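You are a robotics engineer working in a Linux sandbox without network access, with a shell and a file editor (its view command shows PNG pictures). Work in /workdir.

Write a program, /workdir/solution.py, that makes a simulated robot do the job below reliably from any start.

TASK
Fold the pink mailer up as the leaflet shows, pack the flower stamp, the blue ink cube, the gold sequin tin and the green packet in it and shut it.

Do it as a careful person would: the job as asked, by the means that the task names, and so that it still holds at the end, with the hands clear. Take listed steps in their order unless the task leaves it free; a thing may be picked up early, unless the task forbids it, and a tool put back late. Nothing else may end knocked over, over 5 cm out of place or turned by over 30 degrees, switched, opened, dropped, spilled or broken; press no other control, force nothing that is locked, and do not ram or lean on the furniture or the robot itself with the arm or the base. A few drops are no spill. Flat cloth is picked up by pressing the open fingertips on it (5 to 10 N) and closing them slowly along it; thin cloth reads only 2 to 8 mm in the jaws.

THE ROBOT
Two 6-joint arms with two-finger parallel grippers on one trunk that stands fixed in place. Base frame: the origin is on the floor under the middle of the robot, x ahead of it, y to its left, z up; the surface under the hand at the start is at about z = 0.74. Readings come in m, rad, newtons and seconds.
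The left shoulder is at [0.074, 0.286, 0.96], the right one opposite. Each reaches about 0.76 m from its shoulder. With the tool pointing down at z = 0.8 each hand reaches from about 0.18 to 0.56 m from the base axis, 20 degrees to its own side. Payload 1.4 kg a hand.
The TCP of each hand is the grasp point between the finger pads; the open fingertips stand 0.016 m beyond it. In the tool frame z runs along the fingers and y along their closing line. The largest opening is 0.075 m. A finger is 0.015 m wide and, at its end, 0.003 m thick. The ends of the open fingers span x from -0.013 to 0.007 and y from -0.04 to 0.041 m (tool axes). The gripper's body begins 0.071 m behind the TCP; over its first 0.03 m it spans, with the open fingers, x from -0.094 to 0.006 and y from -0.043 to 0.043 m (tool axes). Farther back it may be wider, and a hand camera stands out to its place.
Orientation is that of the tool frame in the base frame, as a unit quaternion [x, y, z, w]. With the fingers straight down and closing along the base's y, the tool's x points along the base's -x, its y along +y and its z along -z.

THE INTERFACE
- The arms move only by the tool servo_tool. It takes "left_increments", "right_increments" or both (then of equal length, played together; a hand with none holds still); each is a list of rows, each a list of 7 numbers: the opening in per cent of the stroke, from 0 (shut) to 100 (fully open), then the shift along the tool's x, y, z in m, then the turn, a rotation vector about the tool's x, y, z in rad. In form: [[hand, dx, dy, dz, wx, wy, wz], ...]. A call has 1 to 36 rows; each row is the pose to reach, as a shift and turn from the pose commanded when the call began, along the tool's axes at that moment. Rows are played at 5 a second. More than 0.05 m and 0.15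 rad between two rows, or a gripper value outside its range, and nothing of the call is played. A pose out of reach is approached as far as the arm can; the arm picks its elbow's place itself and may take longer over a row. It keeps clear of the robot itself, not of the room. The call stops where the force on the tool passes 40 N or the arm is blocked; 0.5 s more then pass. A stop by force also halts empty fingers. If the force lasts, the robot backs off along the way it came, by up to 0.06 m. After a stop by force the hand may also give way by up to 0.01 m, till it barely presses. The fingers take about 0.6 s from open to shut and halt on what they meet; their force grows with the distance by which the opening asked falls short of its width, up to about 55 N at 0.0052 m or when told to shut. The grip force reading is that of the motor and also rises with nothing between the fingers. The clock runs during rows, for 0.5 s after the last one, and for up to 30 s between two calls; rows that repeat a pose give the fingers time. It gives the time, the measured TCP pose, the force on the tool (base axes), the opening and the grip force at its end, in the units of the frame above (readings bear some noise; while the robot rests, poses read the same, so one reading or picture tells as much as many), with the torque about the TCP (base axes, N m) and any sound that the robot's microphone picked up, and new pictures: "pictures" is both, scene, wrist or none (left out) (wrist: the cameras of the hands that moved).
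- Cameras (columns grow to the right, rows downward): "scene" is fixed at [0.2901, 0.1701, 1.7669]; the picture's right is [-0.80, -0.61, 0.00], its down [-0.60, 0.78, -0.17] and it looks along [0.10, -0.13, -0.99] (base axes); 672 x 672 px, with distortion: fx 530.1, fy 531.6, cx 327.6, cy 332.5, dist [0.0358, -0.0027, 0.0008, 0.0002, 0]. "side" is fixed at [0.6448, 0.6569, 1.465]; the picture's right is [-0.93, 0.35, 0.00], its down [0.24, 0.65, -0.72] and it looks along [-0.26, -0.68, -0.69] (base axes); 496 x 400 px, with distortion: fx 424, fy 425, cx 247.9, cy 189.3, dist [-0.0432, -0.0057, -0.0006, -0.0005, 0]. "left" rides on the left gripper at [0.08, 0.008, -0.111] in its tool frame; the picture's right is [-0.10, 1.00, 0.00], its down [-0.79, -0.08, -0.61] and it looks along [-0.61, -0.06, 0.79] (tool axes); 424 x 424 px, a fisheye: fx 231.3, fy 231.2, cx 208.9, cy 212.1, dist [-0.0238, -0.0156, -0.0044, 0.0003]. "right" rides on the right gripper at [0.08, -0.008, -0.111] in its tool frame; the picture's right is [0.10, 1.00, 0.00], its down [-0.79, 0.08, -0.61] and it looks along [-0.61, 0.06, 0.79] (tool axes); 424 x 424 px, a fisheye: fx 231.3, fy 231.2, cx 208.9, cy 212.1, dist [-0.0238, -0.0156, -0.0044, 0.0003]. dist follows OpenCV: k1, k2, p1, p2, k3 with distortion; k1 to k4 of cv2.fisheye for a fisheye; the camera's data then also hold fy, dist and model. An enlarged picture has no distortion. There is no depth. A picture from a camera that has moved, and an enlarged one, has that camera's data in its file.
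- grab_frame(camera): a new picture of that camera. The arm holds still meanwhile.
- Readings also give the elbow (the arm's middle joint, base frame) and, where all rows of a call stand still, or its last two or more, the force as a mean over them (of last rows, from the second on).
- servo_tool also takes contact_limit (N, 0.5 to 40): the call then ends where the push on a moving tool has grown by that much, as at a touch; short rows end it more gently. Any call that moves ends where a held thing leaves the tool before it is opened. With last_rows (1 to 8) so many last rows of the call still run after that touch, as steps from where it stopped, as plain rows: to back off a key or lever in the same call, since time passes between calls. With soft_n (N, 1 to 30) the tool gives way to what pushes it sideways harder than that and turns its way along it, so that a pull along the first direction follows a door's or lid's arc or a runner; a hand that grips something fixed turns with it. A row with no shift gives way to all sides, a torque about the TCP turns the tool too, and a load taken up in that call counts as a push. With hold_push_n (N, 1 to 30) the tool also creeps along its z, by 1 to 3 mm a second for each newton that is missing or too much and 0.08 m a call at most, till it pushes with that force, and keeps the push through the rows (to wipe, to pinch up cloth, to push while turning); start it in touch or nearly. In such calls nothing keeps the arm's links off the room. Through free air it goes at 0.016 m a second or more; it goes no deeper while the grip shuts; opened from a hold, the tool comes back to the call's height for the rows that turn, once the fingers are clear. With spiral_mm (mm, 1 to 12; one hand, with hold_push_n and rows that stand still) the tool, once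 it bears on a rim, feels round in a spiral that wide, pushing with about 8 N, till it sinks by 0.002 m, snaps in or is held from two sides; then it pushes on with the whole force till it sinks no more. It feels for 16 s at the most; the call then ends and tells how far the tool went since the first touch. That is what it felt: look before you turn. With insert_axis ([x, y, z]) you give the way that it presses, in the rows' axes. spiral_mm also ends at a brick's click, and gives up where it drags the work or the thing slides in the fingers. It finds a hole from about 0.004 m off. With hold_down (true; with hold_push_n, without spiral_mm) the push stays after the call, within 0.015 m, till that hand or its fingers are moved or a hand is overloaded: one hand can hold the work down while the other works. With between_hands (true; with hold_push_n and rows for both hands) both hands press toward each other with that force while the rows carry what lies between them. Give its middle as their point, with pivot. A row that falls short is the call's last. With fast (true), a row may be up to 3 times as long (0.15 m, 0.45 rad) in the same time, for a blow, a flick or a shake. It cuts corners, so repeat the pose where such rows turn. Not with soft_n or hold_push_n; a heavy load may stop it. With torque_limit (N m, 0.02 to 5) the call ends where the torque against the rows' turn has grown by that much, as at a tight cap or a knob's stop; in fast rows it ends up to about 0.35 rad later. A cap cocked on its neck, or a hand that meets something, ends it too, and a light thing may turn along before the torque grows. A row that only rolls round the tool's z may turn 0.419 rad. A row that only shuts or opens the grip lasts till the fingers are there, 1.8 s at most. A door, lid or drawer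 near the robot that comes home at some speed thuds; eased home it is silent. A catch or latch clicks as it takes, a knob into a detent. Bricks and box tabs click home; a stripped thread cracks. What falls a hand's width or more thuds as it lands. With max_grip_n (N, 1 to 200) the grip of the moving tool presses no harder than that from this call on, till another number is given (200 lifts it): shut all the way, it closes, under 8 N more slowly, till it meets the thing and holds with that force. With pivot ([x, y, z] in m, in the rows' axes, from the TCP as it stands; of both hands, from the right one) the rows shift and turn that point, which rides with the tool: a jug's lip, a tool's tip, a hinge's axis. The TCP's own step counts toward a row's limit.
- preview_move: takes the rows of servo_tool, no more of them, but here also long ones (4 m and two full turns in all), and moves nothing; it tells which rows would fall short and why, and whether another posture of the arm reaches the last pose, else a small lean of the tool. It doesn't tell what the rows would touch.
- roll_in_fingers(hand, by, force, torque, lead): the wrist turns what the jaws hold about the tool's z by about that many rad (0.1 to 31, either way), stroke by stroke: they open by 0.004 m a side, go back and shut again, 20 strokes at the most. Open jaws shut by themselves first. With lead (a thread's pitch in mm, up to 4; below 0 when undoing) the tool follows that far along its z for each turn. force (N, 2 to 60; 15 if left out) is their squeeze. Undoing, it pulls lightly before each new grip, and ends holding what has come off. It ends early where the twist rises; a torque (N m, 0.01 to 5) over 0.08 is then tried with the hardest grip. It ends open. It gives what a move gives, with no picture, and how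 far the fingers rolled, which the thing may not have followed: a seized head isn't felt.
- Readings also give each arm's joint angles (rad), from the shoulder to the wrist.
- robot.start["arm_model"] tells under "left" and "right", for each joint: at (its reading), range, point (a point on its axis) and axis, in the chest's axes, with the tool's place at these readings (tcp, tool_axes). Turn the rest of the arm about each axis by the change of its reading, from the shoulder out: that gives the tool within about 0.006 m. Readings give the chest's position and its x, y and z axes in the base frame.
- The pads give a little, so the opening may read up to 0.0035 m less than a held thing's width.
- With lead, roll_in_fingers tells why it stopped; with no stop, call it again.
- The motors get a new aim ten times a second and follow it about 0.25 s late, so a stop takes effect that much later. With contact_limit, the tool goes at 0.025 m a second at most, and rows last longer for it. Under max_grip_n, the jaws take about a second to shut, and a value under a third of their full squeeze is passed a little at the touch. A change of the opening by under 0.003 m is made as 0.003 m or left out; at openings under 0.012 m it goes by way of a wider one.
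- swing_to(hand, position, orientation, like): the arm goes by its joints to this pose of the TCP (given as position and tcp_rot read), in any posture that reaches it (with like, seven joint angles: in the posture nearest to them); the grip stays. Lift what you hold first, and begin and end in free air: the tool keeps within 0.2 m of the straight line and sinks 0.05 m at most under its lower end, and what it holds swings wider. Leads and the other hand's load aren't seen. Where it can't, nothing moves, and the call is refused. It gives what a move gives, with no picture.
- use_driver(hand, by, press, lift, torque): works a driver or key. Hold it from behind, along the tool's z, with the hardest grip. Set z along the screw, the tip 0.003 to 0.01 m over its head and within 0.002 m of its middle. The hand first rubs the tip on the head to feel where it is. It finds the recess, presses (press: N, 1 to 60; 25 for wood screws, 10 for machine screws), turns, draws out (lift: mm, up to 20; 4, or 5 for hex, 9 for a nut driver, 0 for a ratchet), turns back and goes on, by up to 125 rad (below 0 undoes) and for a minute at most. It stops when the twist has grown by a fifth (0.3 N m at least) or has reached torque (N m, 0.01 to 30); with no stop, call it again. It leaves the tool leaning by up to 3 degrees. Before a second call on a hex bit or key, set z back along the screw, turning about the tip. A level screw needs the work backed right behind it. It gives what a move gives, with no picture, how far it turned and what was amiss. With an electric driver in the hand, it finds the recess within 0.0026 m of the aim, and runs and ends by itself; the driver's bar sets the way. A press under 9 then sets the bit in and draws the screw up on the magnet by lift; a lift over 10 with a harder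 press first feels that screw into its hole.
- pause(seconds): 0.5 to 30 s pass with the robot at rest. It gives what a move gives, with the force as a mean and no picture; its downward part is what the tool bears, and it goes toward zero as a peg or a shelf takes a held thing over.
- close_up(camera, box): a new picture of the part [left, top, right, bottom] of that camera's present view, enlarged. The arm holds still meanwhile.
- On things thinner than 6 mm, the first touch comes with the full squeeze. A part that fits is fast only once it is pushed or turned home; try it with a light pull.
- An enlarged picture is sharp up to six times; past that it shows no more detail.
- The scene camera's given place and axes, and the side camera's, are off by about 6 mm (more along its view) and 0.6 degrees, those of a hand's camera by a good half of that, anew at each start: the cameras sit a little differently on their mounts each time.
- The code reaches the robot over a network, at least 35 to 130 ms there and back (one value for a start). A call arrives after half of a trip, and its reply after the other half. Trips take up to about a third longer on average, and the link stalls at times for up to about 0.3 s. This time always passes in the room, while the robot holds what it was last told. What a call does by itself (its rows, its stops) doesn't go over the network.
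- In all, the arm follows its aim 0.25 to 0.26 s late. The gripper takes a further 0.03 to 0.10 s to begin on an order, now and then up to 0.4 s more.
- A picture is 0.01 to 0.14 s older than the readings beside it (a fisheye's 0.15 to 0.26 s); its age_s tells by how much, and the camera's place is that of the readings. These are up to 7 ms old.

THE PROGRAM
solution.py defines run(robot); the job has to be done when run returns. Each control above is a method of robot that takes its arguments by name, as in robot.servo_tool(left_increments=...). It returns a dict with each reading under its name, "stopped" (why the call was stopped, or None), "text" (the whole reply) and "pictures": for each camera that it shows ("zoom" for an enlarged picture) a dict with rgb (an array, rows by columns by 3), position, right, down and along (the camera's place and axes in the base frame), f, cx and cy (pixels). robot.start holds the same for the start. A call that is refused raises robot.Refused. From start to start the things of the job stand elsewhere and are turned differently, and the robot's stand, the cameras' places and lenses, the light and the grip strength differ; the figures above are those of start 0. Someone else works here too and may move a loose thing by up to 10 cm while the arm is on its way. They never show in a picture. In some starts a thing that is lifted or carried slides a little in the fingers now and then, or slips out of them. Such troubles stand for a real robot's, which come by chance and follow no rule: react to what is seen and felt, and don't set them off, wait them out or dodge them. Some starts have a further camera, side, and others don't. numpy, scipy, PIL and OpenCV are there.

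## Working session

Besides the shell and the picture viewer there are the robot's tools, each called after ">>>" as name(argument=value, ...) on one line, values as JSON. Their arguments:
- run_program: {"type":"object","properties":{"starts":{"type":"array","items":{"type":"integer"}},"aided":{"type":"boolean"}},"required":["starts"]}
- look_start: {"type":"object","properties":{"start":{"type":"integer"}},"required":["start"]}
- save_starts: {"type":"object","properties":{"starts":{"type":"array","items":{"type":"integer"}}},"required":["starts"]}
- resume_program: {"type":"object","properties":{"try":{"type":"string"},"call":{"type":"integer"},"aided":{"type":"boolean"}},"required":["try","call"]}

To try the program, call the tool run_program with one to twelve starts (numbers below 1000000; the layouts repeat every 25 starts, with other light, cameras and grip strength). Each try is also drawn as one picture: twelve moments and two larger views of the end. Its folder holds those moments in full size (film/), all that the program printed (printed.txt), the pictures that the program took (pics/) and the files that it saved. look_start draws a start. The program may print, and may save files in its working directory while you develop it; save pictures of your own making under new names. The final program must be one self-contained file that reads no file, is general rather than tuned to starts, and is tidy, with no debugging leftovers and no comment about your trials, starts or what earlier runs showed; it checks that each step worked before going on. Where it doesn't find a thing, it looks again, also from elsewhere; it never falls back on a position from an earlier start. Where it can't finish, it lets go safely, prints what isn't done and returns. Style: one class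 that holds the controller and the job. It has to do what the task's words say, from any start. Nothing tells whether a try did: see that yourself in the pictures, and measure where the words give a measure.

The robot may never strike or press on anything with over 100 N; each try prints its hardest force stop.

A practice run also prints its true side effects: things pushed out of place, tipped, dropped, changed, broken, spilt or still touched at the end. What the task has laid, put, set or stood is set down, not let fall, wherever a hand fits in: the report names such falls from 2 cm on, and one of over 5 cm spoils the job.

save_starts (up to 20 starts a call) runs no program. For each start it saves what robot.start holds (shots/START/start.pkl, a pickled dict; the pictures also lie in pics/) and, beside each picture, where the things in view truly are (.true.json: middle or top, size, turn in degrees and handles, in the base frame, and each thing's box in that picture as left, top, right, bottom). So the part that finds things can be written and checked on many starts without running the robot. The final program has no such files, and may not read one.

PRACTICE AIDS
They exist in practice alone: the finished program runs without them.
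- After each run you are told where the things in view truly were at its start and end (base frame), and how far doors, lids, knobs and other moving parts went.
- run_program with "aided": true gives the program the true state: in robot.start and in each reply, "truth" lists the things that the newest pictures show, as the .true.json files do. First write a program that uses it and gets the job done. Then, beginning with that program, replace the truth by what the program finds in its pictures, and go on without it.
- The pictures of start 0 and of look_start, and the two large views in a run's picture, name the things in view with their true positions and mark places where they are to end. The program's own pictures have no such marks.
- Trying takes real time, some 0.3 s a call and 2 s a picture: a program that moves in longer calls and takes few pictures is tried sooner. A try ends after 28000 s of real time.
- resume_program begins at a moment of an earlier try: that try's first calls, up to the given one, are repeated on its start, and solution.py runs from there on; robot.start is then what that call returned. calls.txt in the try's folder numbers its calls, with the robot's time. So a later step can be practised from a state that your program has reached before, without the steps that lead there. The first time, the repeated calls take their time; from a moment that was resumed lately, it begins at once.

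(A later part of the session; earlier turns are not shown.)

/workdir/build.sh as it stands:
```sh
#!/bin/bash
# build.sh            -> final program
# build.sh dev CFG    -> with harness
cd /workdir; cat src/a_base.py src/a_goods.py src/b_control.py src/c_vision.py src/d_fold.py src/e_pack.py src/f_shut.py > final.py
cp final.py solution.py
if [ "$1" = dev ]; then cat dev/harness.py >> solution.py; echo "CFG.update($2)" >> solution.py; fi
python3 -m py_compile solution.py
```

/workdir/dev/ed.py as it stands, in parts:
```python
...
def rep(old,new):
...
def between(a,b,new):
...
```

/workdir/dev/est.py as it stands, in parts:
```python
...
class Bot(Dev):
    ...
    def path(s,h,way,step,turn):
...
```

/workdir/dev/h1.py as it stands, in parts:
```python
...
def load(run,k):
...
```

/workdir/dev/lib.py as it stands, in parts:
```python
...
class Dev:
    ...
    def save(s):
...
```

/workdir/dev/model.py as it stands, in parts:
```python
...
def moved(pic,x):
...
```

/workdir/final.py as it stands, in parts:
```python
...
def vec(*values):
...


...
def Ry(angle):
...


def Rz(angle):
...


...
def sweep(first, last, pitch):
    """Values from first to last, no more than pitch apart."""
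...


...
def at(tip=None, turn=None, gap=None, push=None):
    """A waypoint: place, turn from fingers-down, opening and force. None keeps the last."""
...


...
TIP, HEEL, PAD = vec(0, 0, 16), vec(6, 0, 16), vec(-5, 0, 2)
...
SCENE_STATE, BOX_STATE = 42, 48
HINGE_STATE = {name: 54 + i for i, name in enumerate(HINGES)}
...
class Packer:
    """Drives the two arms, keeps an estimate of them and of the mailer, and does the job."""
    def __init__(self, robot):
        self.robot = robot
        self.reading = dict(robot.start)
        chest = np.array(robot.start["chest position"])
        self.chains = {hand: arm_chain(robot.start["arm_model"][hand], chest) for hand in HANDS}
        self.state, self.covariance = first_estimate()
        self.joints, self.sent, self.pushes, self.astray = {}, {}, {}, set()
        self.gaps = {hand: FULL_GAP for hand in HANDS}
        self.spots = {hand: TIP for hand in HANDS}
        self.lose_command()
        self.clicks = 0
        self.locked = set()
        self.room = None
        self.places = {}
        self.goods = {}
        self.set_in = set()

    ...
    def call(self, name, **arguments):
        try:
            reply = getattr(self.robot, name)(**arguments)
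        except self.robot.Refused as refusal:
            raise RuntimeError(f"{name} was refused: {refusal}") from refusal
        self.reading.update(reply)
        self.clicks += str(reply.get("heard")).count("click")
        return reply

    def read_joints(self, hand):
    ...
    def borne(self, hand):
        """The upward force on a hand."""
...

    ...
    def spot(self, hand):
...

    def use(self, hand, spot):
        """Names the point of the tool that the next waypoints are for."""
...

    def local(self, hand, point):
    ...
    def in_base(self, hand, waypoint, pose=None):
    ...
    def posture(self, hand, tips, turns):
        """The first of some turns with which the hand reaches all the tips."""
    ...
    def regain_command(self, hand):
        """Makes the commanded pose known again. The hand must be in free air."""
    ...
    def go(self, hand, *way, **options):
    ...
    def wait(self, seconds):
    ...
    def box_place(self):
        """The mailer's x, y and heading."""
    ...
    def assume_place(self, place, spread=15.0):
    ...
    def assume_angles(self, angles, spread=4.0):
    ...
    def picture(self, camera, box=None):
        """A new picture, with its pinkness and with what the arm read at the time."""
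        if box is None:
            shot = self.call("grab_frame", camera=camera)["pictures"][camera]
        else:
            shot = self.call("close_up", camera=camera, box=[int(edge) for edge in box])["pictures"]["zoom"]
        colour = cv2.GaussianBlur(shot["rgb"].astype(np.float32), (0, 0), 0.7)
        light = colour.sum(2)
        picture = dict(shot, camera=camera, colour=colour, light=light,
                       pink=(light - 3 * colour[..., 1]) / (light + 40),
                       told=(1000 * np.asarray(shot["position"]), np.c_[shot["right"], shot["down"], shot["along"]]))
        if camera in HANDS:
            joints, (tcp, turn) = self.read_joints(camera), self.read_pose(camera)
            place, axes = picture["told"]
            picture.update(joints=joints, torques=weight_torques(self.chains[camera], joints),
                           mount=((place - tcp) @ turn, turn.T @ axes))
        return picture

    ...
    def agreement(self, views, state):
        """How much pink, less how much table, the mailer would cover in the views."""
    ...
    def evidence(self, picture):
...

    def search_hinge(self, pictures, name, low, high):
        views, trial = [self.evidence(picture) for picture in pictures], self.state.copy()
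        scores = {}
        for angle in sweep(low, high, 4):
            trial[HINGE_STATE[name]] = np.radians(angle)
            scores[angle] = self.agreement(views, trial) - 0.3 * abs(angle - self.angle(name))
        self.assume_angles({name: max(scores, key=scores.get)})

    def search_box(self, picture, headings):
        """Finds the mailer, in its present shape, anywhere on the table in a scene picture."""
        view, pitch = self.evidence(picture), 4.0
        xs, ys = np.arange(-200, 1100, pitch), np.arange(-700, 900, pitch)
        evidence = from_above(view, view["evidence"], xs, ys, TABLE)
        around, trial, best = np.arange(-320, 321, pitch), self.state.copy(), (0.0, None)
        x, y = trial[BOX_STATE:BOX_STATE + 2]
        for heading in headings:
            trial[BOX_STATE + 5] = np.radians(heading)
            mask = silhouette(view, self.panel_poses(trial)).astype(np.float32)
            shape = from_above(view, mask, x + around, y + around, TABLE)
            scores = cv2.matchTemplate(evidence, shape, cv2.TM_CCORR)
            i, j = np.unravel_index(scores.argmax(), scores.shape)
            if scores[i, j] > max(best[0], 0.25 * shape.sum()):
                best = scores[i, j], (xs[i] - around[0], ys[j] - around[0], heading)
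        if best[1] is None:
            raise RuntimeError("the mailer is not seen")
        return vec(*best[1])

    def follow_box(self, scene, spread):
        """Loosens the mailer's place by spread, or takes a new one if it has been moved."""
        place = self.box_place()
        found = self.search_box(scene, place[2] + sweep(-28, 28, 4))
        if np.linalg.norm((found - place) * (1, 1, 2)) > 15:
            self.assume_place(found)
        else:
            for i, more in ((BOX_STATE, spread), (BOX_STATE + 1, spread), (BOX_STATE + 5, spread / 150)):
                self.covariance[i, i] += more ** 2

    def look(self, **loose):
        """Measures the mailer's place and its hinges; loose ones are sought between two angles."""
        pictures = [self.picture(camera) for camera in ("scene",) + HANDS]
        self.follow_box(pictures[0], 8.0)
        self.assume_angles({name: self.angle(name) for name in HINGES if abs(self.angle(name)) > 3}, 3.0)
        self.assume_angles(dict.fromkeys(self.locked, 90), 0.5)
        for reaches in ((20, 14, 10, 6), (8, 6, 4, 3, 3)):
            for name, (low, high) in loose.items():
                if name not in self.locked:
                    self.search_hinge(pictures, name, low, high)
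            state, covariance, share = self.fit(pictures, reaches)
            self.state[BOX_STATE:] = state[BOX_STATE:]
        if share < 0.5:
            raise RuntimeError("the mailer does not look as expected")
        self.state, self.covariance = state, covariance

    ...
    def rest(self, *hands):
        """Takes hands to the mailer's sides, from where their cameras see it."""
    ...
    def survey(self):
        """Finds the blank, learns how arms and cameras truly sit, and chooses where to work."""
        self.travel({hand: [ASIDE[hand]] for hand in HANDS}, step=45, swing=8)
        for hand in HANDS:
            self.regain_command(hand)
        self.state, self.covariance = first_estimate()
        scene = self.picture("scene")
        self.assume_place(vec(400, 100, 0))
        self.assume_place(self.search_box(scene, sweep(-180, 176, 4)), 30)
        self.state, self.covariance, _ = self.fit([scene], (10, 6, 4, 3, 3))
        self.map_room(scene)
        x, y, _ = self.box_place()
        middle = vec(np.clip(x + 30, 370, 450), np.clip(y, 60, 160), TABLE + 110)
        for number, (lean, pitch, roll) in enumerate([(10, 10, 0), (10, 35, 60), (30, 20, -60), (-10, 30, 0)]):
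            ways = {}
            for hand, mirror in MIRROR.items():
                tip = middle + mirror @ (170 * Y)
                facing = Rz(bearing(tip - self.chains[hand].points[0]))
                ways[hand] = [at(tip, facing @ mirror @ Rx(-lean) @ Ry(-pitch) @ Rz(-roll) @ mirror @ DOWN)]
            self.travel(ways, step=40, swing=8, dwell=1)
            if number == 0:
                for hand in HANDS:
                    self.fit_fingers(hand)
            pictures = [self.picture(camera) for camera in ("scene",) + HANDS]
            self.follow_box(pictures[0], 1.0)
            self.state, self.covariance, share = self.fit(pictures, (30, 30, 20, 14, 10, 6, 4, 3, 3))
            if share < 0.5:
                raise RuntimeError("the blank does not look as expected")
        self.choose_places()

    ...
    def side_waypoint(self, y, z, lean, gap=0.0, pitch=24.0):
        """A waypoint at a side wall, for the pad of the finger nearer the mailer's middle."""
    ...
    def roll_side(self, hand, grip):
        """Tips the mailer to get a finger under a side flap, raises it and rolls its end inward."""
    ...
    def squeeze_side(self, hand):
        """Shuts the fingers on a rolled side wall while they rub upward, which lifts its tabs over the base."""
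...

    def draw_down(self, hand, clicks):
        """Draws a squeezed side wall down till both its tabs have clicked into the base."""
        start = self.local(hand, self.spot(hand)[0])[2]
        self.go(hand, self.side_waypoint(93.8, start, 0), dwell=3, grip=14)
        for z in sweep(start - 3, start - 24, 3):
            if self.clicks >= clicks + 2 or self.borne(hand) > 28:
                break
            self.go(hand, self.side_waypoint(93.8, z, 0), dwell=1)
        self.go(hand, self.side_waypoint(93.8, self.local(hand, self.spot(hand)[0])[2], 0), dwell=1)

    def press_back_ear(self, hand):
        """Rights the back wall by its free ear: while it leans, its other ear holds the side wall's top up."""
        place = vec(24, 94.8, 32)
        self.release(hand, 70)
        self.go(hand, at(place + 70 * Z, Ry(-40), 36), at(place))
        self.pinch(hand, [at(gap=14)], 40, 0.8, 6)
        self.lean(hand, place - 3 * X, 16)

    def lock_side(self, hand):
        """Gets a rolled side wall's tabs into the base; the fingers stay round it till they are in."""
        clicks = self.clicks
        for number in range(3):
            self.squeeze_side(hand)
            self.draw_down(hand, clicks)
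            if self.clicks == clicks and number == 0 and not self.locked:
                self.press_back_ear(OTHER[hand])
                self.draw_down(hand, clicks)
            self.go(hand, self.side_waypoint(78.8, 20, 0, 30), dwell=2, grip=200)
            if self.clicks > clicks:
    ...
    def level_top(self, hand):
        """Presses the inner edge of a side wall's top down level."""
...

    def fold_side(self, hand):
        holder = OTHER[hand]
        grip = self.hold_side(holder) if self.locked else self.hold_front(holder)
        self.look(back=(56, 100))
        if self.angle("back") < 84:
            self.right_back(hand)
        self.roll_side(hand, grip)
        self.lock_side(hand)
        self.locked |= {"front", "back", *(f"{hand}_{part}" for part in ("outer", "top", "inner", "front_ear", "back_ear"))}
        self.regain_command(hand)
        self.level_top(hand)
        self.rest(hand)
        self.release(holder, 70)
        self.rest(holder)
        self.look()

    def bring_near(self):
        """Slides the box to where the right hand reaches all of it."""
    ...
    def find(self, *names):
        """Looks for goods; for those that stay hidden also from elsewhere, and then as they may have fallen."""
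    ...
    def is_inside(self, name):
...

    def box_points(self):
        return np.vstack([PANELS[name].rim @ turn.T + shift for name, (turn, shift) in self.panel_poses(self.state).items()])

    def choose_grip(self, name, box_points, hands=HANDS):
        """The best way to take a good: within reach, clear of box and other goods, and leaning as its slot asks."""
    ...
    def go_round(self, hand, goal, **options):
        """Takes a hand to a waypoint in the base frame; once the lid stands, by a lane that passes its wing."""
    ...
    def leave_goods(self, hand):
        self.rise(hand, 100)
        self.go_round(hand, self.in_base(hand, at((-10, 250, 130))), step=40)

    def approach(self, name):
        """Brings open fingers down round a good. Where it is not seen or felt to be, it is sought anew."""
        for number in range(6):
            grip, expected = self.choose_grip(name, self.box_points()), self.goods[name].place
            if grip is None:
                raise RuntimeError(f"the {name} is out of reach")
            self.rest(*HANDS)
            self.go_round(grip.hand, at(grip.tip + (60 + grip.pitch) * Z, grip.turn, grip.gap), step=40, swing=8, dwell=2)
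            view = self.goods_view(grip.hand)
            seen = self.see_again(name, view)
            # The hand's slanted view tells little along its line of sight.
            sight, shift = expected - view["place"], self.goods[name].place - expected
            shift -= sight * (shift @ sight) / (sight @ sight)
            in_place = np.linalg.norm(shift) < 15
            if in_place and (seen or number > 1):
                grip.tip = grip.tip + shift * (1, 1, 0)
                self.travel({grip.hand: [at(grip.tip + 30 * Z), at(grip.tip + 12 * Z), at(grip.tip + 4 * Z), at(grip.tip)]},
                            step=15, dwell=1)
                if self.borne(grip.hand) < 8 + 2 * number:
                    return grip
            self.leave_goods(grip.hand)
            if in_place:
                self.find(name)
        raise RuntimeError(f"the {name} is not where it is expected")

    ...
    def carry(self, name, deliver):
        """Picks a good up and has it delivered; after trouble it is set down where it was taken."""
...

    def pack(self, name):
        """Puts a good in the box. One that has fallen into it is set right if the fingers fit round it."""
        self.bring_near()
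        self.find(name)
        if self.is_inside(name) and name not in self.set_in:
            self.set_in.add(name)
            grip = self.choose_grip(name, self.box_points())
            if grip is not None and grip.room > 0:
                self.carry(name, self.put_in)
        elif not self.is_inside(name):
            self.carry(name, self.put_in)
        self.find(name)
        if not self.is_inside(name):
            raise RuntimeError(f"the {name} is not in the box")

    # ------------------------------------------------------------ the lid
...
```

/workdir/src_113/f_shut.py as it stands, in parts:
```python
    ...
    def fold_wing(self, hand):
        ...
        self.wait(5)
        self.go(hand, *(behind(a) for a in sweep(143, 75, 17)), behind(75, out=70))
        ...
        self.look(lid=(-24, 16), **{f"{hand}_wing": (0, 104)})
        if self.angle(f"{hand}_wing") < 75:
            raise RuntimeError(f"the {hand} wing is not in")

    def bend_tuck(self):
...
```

View /workdir/v/a.png

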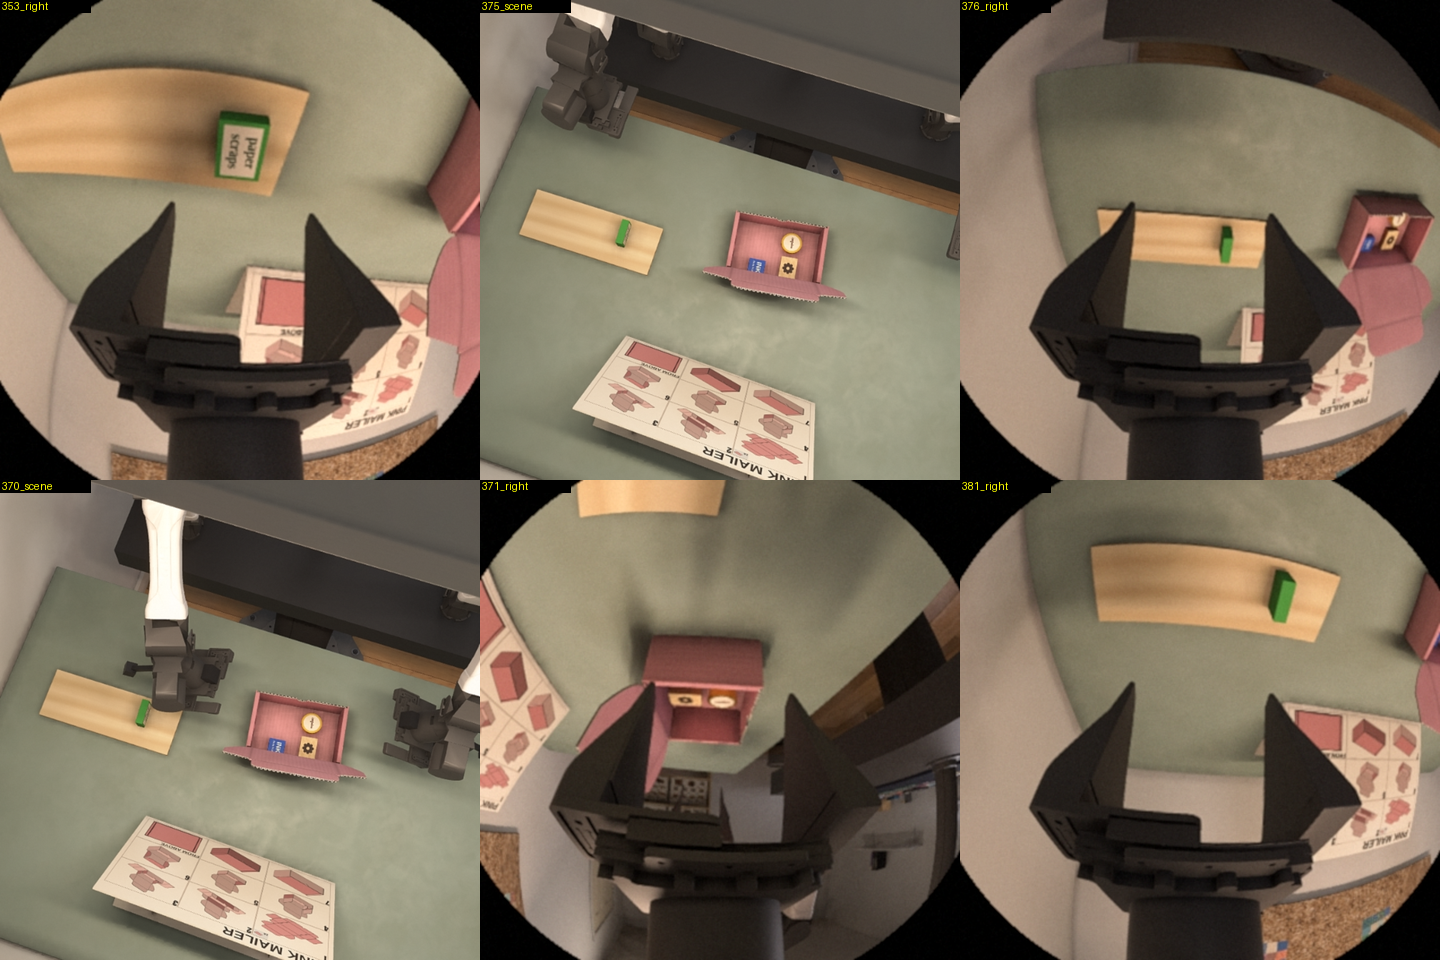

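```bash
cd /workdir && R=runs/113_start1018/pics; python3 - <<'E'
import pickle
from PIL import Image
d=pickle.load(open('runs/113_start1009/look_28.pkl','rb'))
for p in d['pics']: Image.fromarray(p['rgb']).save(f'v/l28_{p["camera"]}.png')
E
python3 mo.py 3 420 $R/365_scene.png $R/368_right.png $R/375_right.png v/l28_scene.png v/l28_left.png v/l28_right.png; ls runs/113_start1009/pics | wc -l;  ls $R | tr '\n' ' ' | tail -c 500
```

```text
298
 425_right.png 438_scene.json 438_scene.png 439_left.json 439_left.png 440_right.json 440_right.png 442_scene.json 442_scene.png 443_left.json 443_left.png 444_right.json 444_right.png 446_scene.json 446_scene.png 449_right.json 449_right.png 462_scene.json 462_scene.png 463_left.json 463_left.png 464_right.json 464_right.png 466_scene.json 466_scene.png 467_left.json 467_left.png 468_right.json 468_right.png 470_scene.json 470_scene.png 473_right.json 473_right.png 478_right.json 478_right.png 
```

View /workdir/v/a.png

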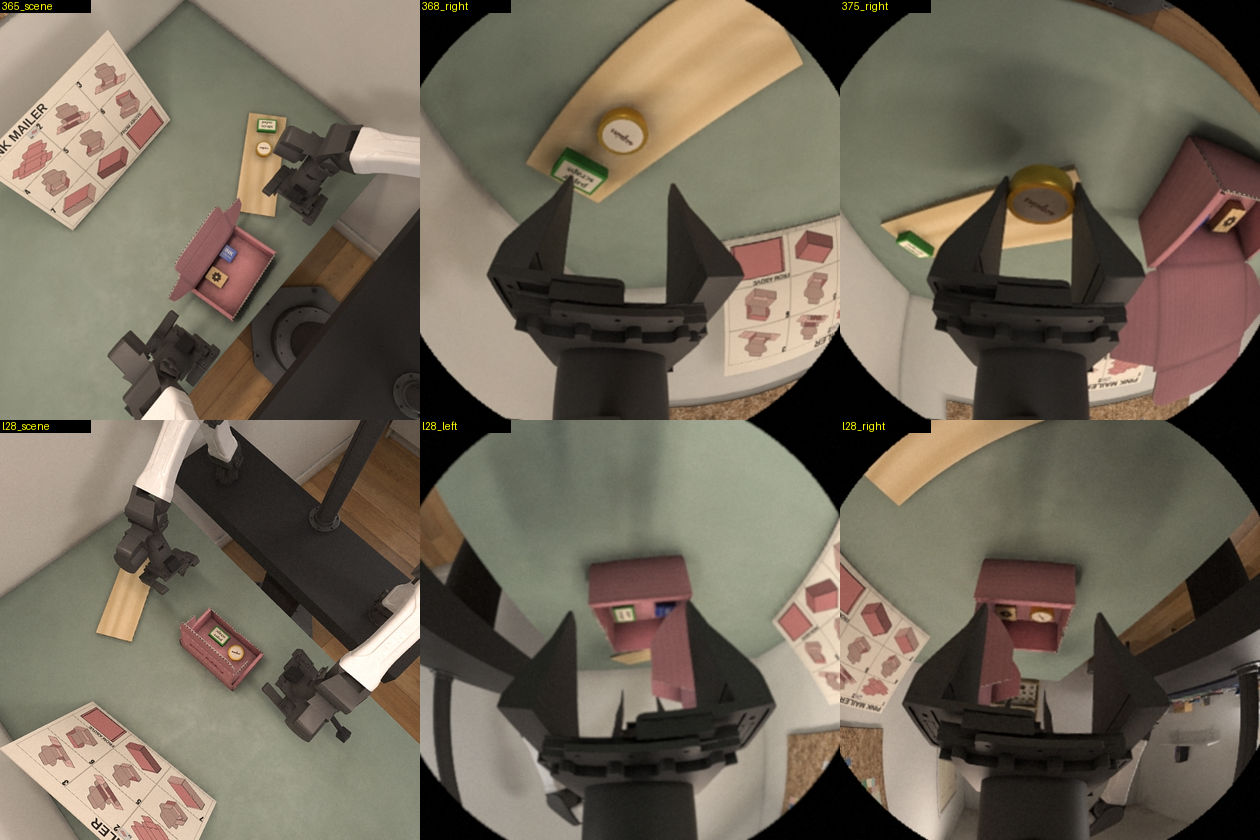

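```bash
cd /workdir && R=runs/113_start1018/pics; python3 mo.py 3 420 $R/470_scene.png $R/473_right.png $R/478_right.png; sed -n 1,62p src/a_goods.py | head -32; sed -n '/^def pink_edges/,$p' src/a_base.py
```

```text
# --------------------------------------------------------------- the goods

# Colours are log(red / green), log(blue / green) and half the log of the lightness.
BLUE, LETTERS, GREEN, GOLD = (-0.24, 0.48, -0.13), (-0.1, 0.25, 0.05), (-0.3, -0.65, -0.18), (0.25, -0.65, -0.08)
WOOD, FLOWER, LABEL = (0.19, -0.33, 0.12), (0.28, -0.36, -0.5), (0.09, -0.17, 0.16)
SUPPORTS = {9.0: (0.19, -0.33, -0.03), 0.0: (-0.03, -0.14, -0.15), 3.0: (0.39, -0.03, -0.08)}
SHADE = (0.06, -0.08, -0.35)


def oblong(length, width):
    return vec((1, 1, 0), (-1, 1, 0), (-1, -1, 0), (1, -1, 0)) * (length / 2, width / 2, 0)


def disc(width):
    return np.array([Rz(angle) @ X * width / 2 for angle in range(0, 360, 15)])


def posed(height, *marks):
    """One way a good can lie: its height, and the shapes and colours of its body and print from above."""
    body = marks[0][0]
    return SimpleNamespace(height=height, marks=marks, size=np.ptp(body, axis=0)[:2], round=len(body) > 4,
                           least_share=0.62 if len(marks) > 1 else 0.75)


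def good(row, column, *marks, height=17.0):
    """A thing to pack: its slot in the box, its looks when upright, and when it has fallen on an edge or its face."""
    upright, colour = posed(height, *marks), marks[0][1]
    on_edge = [posed(tall, (oblong(long, height), colour)) for long, tall in set(itertools.permutations(upright.size))]
    return SimpleNamespace(row=row, column=column, pitch=40 if row > 0 else 15,
                           upright=upright, fallen=on_edge + [posed(height, marks[0])])
def pink_edges(view, pixels, normals, reach):
    """How far along each normal the pink ends, and whether it was seen to end against no hand."""
    offsets = np.arange(-reach - 2, reach + 2.01, 0.5)
    grid = pixels[:, None] + offsets[:, None] * normals[:, None]
    pink, light = sample(view["pink"], grid), sample(view["light"], grid)
    drop = np.nan_to_num(pink[:, :-4] - pink[:, 4:])
    drop[light[:, 4:] < 0.4 * light[:, :-4]] = 0
    offsets = offsets[2:-2]
    best = np.clip((drop * np.exp(-0.5 * (offsets / reach / 1.5) ** 2)).argmax(1), 1, len(offsets) - 2)
    before, peak, after = (drop[np.arange(len(best)), best + k] for k in (-1, 0, 1))
    fraction = np.clip(0.5 * (before - after) / np.minimum(before - 2 * peak + after, -1e-9), -1, 1)
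    return offsets[best] + 0.5 * fraction, peak > 0.05
```

View /workdir/v/a.png

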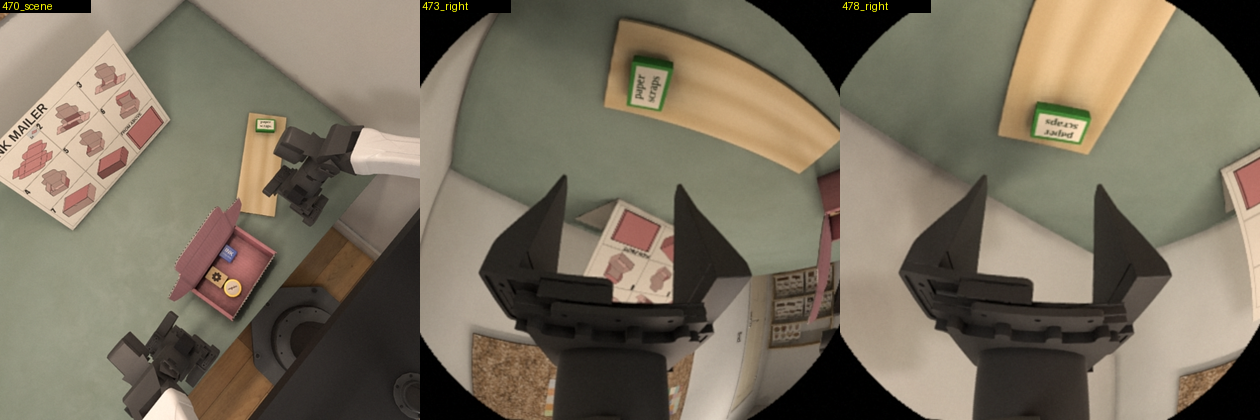

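```bash
cd /workdir && cat runs/113_start1018/pics/478_right.json | head -c 900; echo; sed -n '444,452p' runs/113_start1018/calls.txt; grep -n "see green\|approach" runs/102_start18/log.txt runs/113_start1003/log.txt runs/113_start1009/log.txt| tail -14 | cut -c1-210
```

```text
{"position": [0.4897, -0.2451, 0.9304], "right": [0.5627, 0.817, -0.1261], "down": [0.5723, -0.2749, 0.7726], "along": [0.5965, -0.507, -0.6222], "f": 231.3, "cx": 208.9, "cy": 212.1, "fy": 231.2, "dist": [-0.0238, -0.0156, -0.0044, 0.0003], "model": "fisheye", "age_s": 0.211}
444 650.2 s servo_tool
445 650.2 s grab_frame
446 651.5 s servo_tool
447 653.7 s servo_tool
448 655.7 s servo_tool
449 660.9 s servo_tool
450 661.0 s grab_frame
451 663.7 s servo_tool
452 669.9 s servo_tool
runs/113_start1003/log.txt:443:#410 t=619.1 approach r tip=[ 125.6 -286.6   14.1] err=[0.3 1.5 1. ] rot=0.1 F=[-0.7  0.3  0.2] gap=74.9 q=[12 58 65 36 96 14]
runs/113_start1003/log.txt:460:   see green packet #427 scene 0.86 [384.4  22.2 743. ] 95 h=17  0.3s
runs/113_start1009/log.txt:19:   see green packet #24 scene 0.91 [ 585. -180.  749.] 130 h=17  1.6s
runs/113_start1009/log.txt:320:#317 t=501.1 approach r tip=[ -54.3 -368.5  113.8] err=[-3.2  0.8 -1.5] rot=0.3 F=[ 1.2  0.4 -0.6] gap=68.9 q=[-11   3 132  17  61 -45]
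runs/113_start1009/log.txt:322:#319 t=504.1 approach r tip=[ -56.1 -370.3   16.4] err=[-1.7  0.9  1. ] rot=0.2 F=[0.1 0.7 1.5] gap=68.9 q=[-11  20 141  -9  61 -45]
runs/113_start1009/log.txt:350:#344 t=537.9 approach r tip=[   9.5 -337.9  116.6] err=[-2.2  1.1  1.2] rot=0.1 F=[ 0.9 -0.  -0.3] gap=55.1 q=[  1  11 125   7  76 -21]
runs/113_start1009/log.txt:352:#346 t=540.9 approach r tip=[   6.9 -339.2   16. ] err=[-3.2  0.7  0.6] rot=0.2 F=[-0.3  0.3  0.3] gap=55.1 q=[  1  27 133 -17  76 -21]
runs/113_start1009/log.txt:380:#371 t=573.1 approach r tip=[  73.7 -304.6   90.7] err=[-2.4  2.3  1.6] rot=0.3 F=[ 0.6 -0.8 -0. ] gap=66.0 q=[10 43 75 46 91 -2]
runs/113_start1009/log.txt:382:#373 t=575.9 approach r tip=[  76.3 -304.7   14.7] err=[-1.2  1.5  1.5] rot=0.1 F=[-0.3  0.   0.7] gap=66.0 q=[10 50 81 34 91 -2]
runs/113_start1009/log.txt:407:   see green packet #396 scene 0.91 [ 583. -183.  749.] 125 h=17  0.3s
runs/113_start1009/log.txt:410:#398 t=608.8 approach r tip=[ 139.8 -272.5   91.2] err=[-0.8  0.2  2. ] rot=0.5 F=[-0.6  0.6 -0.5] gap=75.0 q=[ 13  66  34  65  85 -23]
runs/113_start1009/log.txt:411:   see green packet #399 right 0.88 [ 588. -179.  749.] 130 h=17  0.3s
runs/113_start1009/log.txt:412:#400 t=611.5 approach r tip=[ 142.6 -268.8   15.9] err=[-1.7  1.5  2.8] rot=0.4 F=[-0.  -0.4  1.3] gap=75.0 q=[ 13  69  45  51  85 -23]
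runs/113_start1009/log.txt:429:   see green packet #417 scene 0.89 [383.8  34.3 743. ] 95 h=17  0.3s
```

```bash
cd /workdir && cat dev/ed.py && python3 - <<'E'
exec(open('/workdir/dev/ed.py').read())
# settle before pictures
rep('''        self.clicks = 0
''','''        self.clicks, self.swaying = 0, False
''')
rep('''        self.clicks += str(reply.get("heard")).count("click")
''','''        self.clicks += str(reply.get("heard")).count("click")
        self.swaying = name in ("servo_tool", "swing_to")
''')
rep('''        """A new picture, with its pinkness and with what the arm read at the time."""
''','''        """A new picture, with its pinkness and with what the arm read once it had come to rest."""
        if self.swaying:
            self.wait(0.8)
''')
# hinge search as a trial
between('    def search_hinge(','    def search_box(','''    def search_hinges(self, pictures, loose, place):
        """The angles of loose hinges that agree best with the pictures if the mailer is at a place, and how well."""
        views, trial, angles = [self.evidence(picture) for picture in pictures], self.state.copy(), {}
        trial[[BOX_STATE, BOX_STATE + 1, BOX_STATE + 5]] = *place[:2], np.radians(place[2])
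        for name in (name for name in loose if name not in self.locked):
            scores = {}
            for angle in sweep(*loose[name], 4):
                trial[HINGE_STATE[name]] = np.radians(angle)
                scores[angle] = self.agreement(views, trial) - 0.3 * abs(angle - self.angle(name))
            angles[name] = max(scores, key=scores.get)
            trial[HINGE_STATE[name]] = np.radians(angles[name])
        return SimpleNamespace(angles=angles, score=self.agreement(views, trial))

''')
between('    def follow_box(','        else:\n            for i, more','''    def follow_box(self, pictures, spread, **loose):
        """Loosens the mailer's place by spread, or takes a new one if it has been moved."""
        place = self.box_place()
        found = self.search_box(pictures[0], place[2] + sweep(-28, 28, 4))
        if (np.linalg.norm((found - place) * (1, 1, 2)) > 15
                and self.search_hinges(pictures, loose, found).score > self.search_hinges(pictures, loose, place).score):
            self.assume_place(found)
''')
rep('self.follow_box(pictures[0], 8.0)','self.follow_box(pictures, 8.0, **loose)')
rep('self.follow_box(pictures[0], 1.0)','self.follow_box(pictures[:1], 1.0)')
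rep('''            for name, (low, high) in loose.items():
                if name not in self.locked:
                    self.search_hinge(pictures, name, low, high)
''','''            self.assume_angles(self.search_hinges(pictures, loose, self.box_place()).angles)
''')
E
cat > dev/relook.py <<'E'
import sys,pickle,importlib.util,numpy as np,cv2
sp=importlib.util.spec_from_file_location('f','/workdir/final.py'); F=importlib.util.module_from_spec(sp); sp.loader.exec_module(F)
np.set_printoptions(precision=1,suppress=True)
def relook(run,k,loose=None,shift=(0,0,0)):
    d=pickle.load(open(f'/workdir/runs/{run}/look_{k:02d}.pkl','rb')); st=pickle.load(open(f'/workdir/runs/{run}/state_{d["step"]}.pkl','rb'))
    P=F.Packer.__new__(F.Packer); P.chains=d['chains']; P.state,P.covariance=[a.copy() for a in d['before']]; P.locked=set(st['locked'])
    P.state[48:50]+=shift[:2]; P.state[53]+=np.radians(shift[2])
    pics={}
    for p in d['pics']:
        c=cv2.GaussianBlur(p['rgb'].astype(np.float32),(0,0),0.7); l=c.sum(2); pics[p['camera']]=dict(p,colour=c,light=l,pink=(l-3*c[...,1])/(l+40))
    P.picture=lambda cam:pics[cam]
    fit=P.fit
    def f(*a): r=fit(*a); P.share=r[2]; return r
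    P.fit=f; loose=loose or d['loose']
    try: P.look(**loose)
    except RuntimeError as e: print(e)
    print(run,k,f'{P.share:.2f}',P.box_place(),{n:round(P.angle(n)) for n in loose},'was',d['after'][48:50])
    return P
if __name__=='__main__': relook(sys.argv[1],int(sys.argv[2]))
E
./build.sh; python3 dev/relook.py 113_start1004 13; python3 - <<'E'
import sys; sys.path.insert(0,'/workdir/dev')
from relook import *
relook('113_start1004',13,{'right_outer':(0,92),'right_top':(0,92),'right_inner':(0,100)})
for k in (5,8,12,14,25,30): relook('113_start1000',k,shift=(50,-60,10)); relook('113_start1005',k,shift=(-15,12,-3))
E
```

```text
import glob
def rep(old,new):
    hits=[p for p in glob.glob('/workdir/src/*.py') if old in open(p).read()]
    assert len(hits)==1,(old,hits); s=open(hits[0]).read(); assert s.count(old)==1,(old,s.count(old)); open(hits[0],'w').write(s.replace(old,new))
def between(a,b,new):
    hits=[p for p in glob.glob('/workdir/src/*.py') if a in open(p).read()]
    assert len(hits)==1,(a,hits); s=open(hits[0]).read(); i=s.index(a); j=s.index(b,i) if b else len(s); open(hits[0],'w').write(s[:i]+new+s[j:])
113_start1004 13 0.79 [406.5 192.    7.1] {'right_outer': 90, 'right_top': 29, 'right_inner': 65} was [399.  252.4]
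113_start1004 13 0.85 [406.3 192.3   7.1] {'right_outer': 90, 'right_top': 75, 'right_inner': 64} was [399.  252.4]
113_start1000 5 0.91 [394.1 146.5   3.6] {'back': 46} was [394.1 146.5]
113_start1005 5 0.92 [392.4 189.3   6.4] {'back': 46} was [392.5 189.3]
113_start1000 8 0.88 [402.9 130.9  10.1] {} was [403.  130.9]
113_start1005 8 0.88 [396.5 189.4   5.4] {} was [396.5 189.4]
113_start1000 12 0.83 [399.7 127.8   9.9] {'back': 70} was [399.7 127.8]
113_start1005 12 0.84 [391.9 190.8   6.4] {'back': 69} was [391.8 190.8]
113_start1000 14 0.82 [397.3 124.   10.3] {'back': 89} was [397.3 124. ]
113_start1005 14 0.83 [389.4 187.4   6.6] {'back': 88} was [389.4 187.5]
113_start1000 25 0.86 [408.   64.2   7.6] {} was [408.   64.2]
113_start1005 25 0.90 [407.4  60.9   7.4] {} was [407.4  60.9]
113_start1000 30 0.84 [410.   73.3   6.9] {'lid': -5, 'tuck': 42} was [409.9  73.2]
113_start1005 30 0.89 [409.8  64.3   6.9] {'lid': -2, 'left_wing': 86} was [409.8  64.3]
```

```bash
cd /workdir && python3 - <<'E'
exec(open('/workdir/dev/ed.py').read())
between('    def draw_down(','    def fold_side(','''    def draw_down(self, hand, clicks):
        """Draws a squeezed side wall down into its slots and lets go of it; gives the wall's y as it was felt."""
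        start = self.local(hand, self.spot(hand)[0])[2]
        self.go(hand, self.side_waypoint(93.8, start, 0), dwell=3, grip=14)
        for z in sweep(start - 3, start - 24, 3):
            if self.clicks >= clicks + 2 or self.borne(hand) > 24:
                break
            self.go(hand, self.side_waypoint(93.8, z, 0), dwell=1)
        self.go(hand, self.side_waypoint(93.8, self.local(hand, self.spot(hand)[0])[2], 0), dwell=1)
        wall = self.local(hand, self.spot(hand)[0])[1]
        self.go(hand, self.side_waypoint(wall - 15, 20, 0, 30), dwell=2, grip=200)
        self.go(hand, self.side_waypoint(wall - 15, 100, 0, 30))
        self.regain_command(hand)
        return wall

    def press_top(self, hand, wall):
        """Presses a side wall's top down level, with the fingertips' edge across it."""
        place = vec(-4, wall - 3, 0)
        self.use(hand, TIP)
        turn = self.posture(hand, (place + 55 * Z, place + 100 * Z), (Ry(-pitch) @ Rz(-60) for pitch in sweep(4, 44, 4)))
        self.go(hand, at(place + 100 * Z, turn, 0), at(place + 76 * Z))
        for z in sweep(68, 44, 3):
            self.go(hand, at(place + z * Z), dwell=1)
            if self.borne(hand) > 22:
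                break
        self.go(hand, at(place + 100 * Z))

'''.replace('Rz(-60)','Rz(-90)'))
rep('''        self.roll_side(hand, grip)
        self.lock_side(hand)
        self.locked |= {"front", "back", *(f"{hand}_{part}" for part in ("outer", "top", "inner", "front_ear", "back_ear"))}
        self.regain_command(hand)
        self.level_top(hand)
''','''        self.roll_side(hand, grip)
        clicks = self.clicks
        self.squeeze_side(hand)
        self.press_top(hand, self.draw_down(hand, clicks))
        if self.clicks == clicks:
            raise RuntimeError(f"the {hand} wall's tabs did not click")
        self.locked |= {"front", "back", *(f"{hand}_{part}" for part in ("outer", "top", "inner", "front_ear", "back_ear"))}
''')
rep('''        if self.angle(f"{hand}_wing") < 75:
            raise RuntimeError(f"the {hand} wing is not in")
''','''        if self.angle(f"{hand}_wing") < 60:
            raise RuntimeError(f"the {hand} wing is not in")
        self.locked.add(f"{hand}_wing")
''')
rep('''    def box_points(self):''','''    def is_seated(self, name):
        """Whether a good lies in the box clear of where the tuck flap and the wings come down."""
        seen = self.goods[name]
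        x, y, _ = self.local("left", seen.place + seen.shape.marks[0][0] @ Rz(seen.yaw).T).T
        return self.is_inside(name) and x.min() > -54 and abs(y).max() < 83

    def box_points(self):''')
between('    def pack(self, name):',None,'''    def pack(self, name):
        """Puts a good in the box, and sets it right if it has come to lie in the lid's way or in another's slot."""
        self.bring_near()
        self.find(name)
        if not self.is_seated(name):
            self.carry(name, self.put_in)
        elif name not in self.set_in:
            self.set_in.add(name)
            grip = self.choose_grip(name, self.box_points())
            if grip is not None and grip.room > 0:
                self.carry(name, self.put_in)
        self.find(name)
        if not self.is_seated(name):
            raise RuntimeError(f"the {name} does not lie well in the box")
''')
rep('''        self.go_round(hand, self.in_base(hand, at((-10, 250, 130))), step=40)''','''        self.go_round(hand, self.in_base(hand, at((-10, 250, 130))))''')
rep('''grip.turn, grip.gap), step=40, swing=8, dwell=2)''','''grip.turn, grip.gap), swing=8, dwell=2)''')
E
grep -n "def close_lid" -A3 src/f_shut.py
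```

```text
72:    def close_lid(self):
73-        """Steers the tuck flap over with one finger, pinches it in across the lid's edge and presses the lid down."""
74-        lid_rest, tuck_rest = self.angle("lid"), self.angle("tuck")
75-        ajar = np.clip(lid_rest, 34, 52)
```

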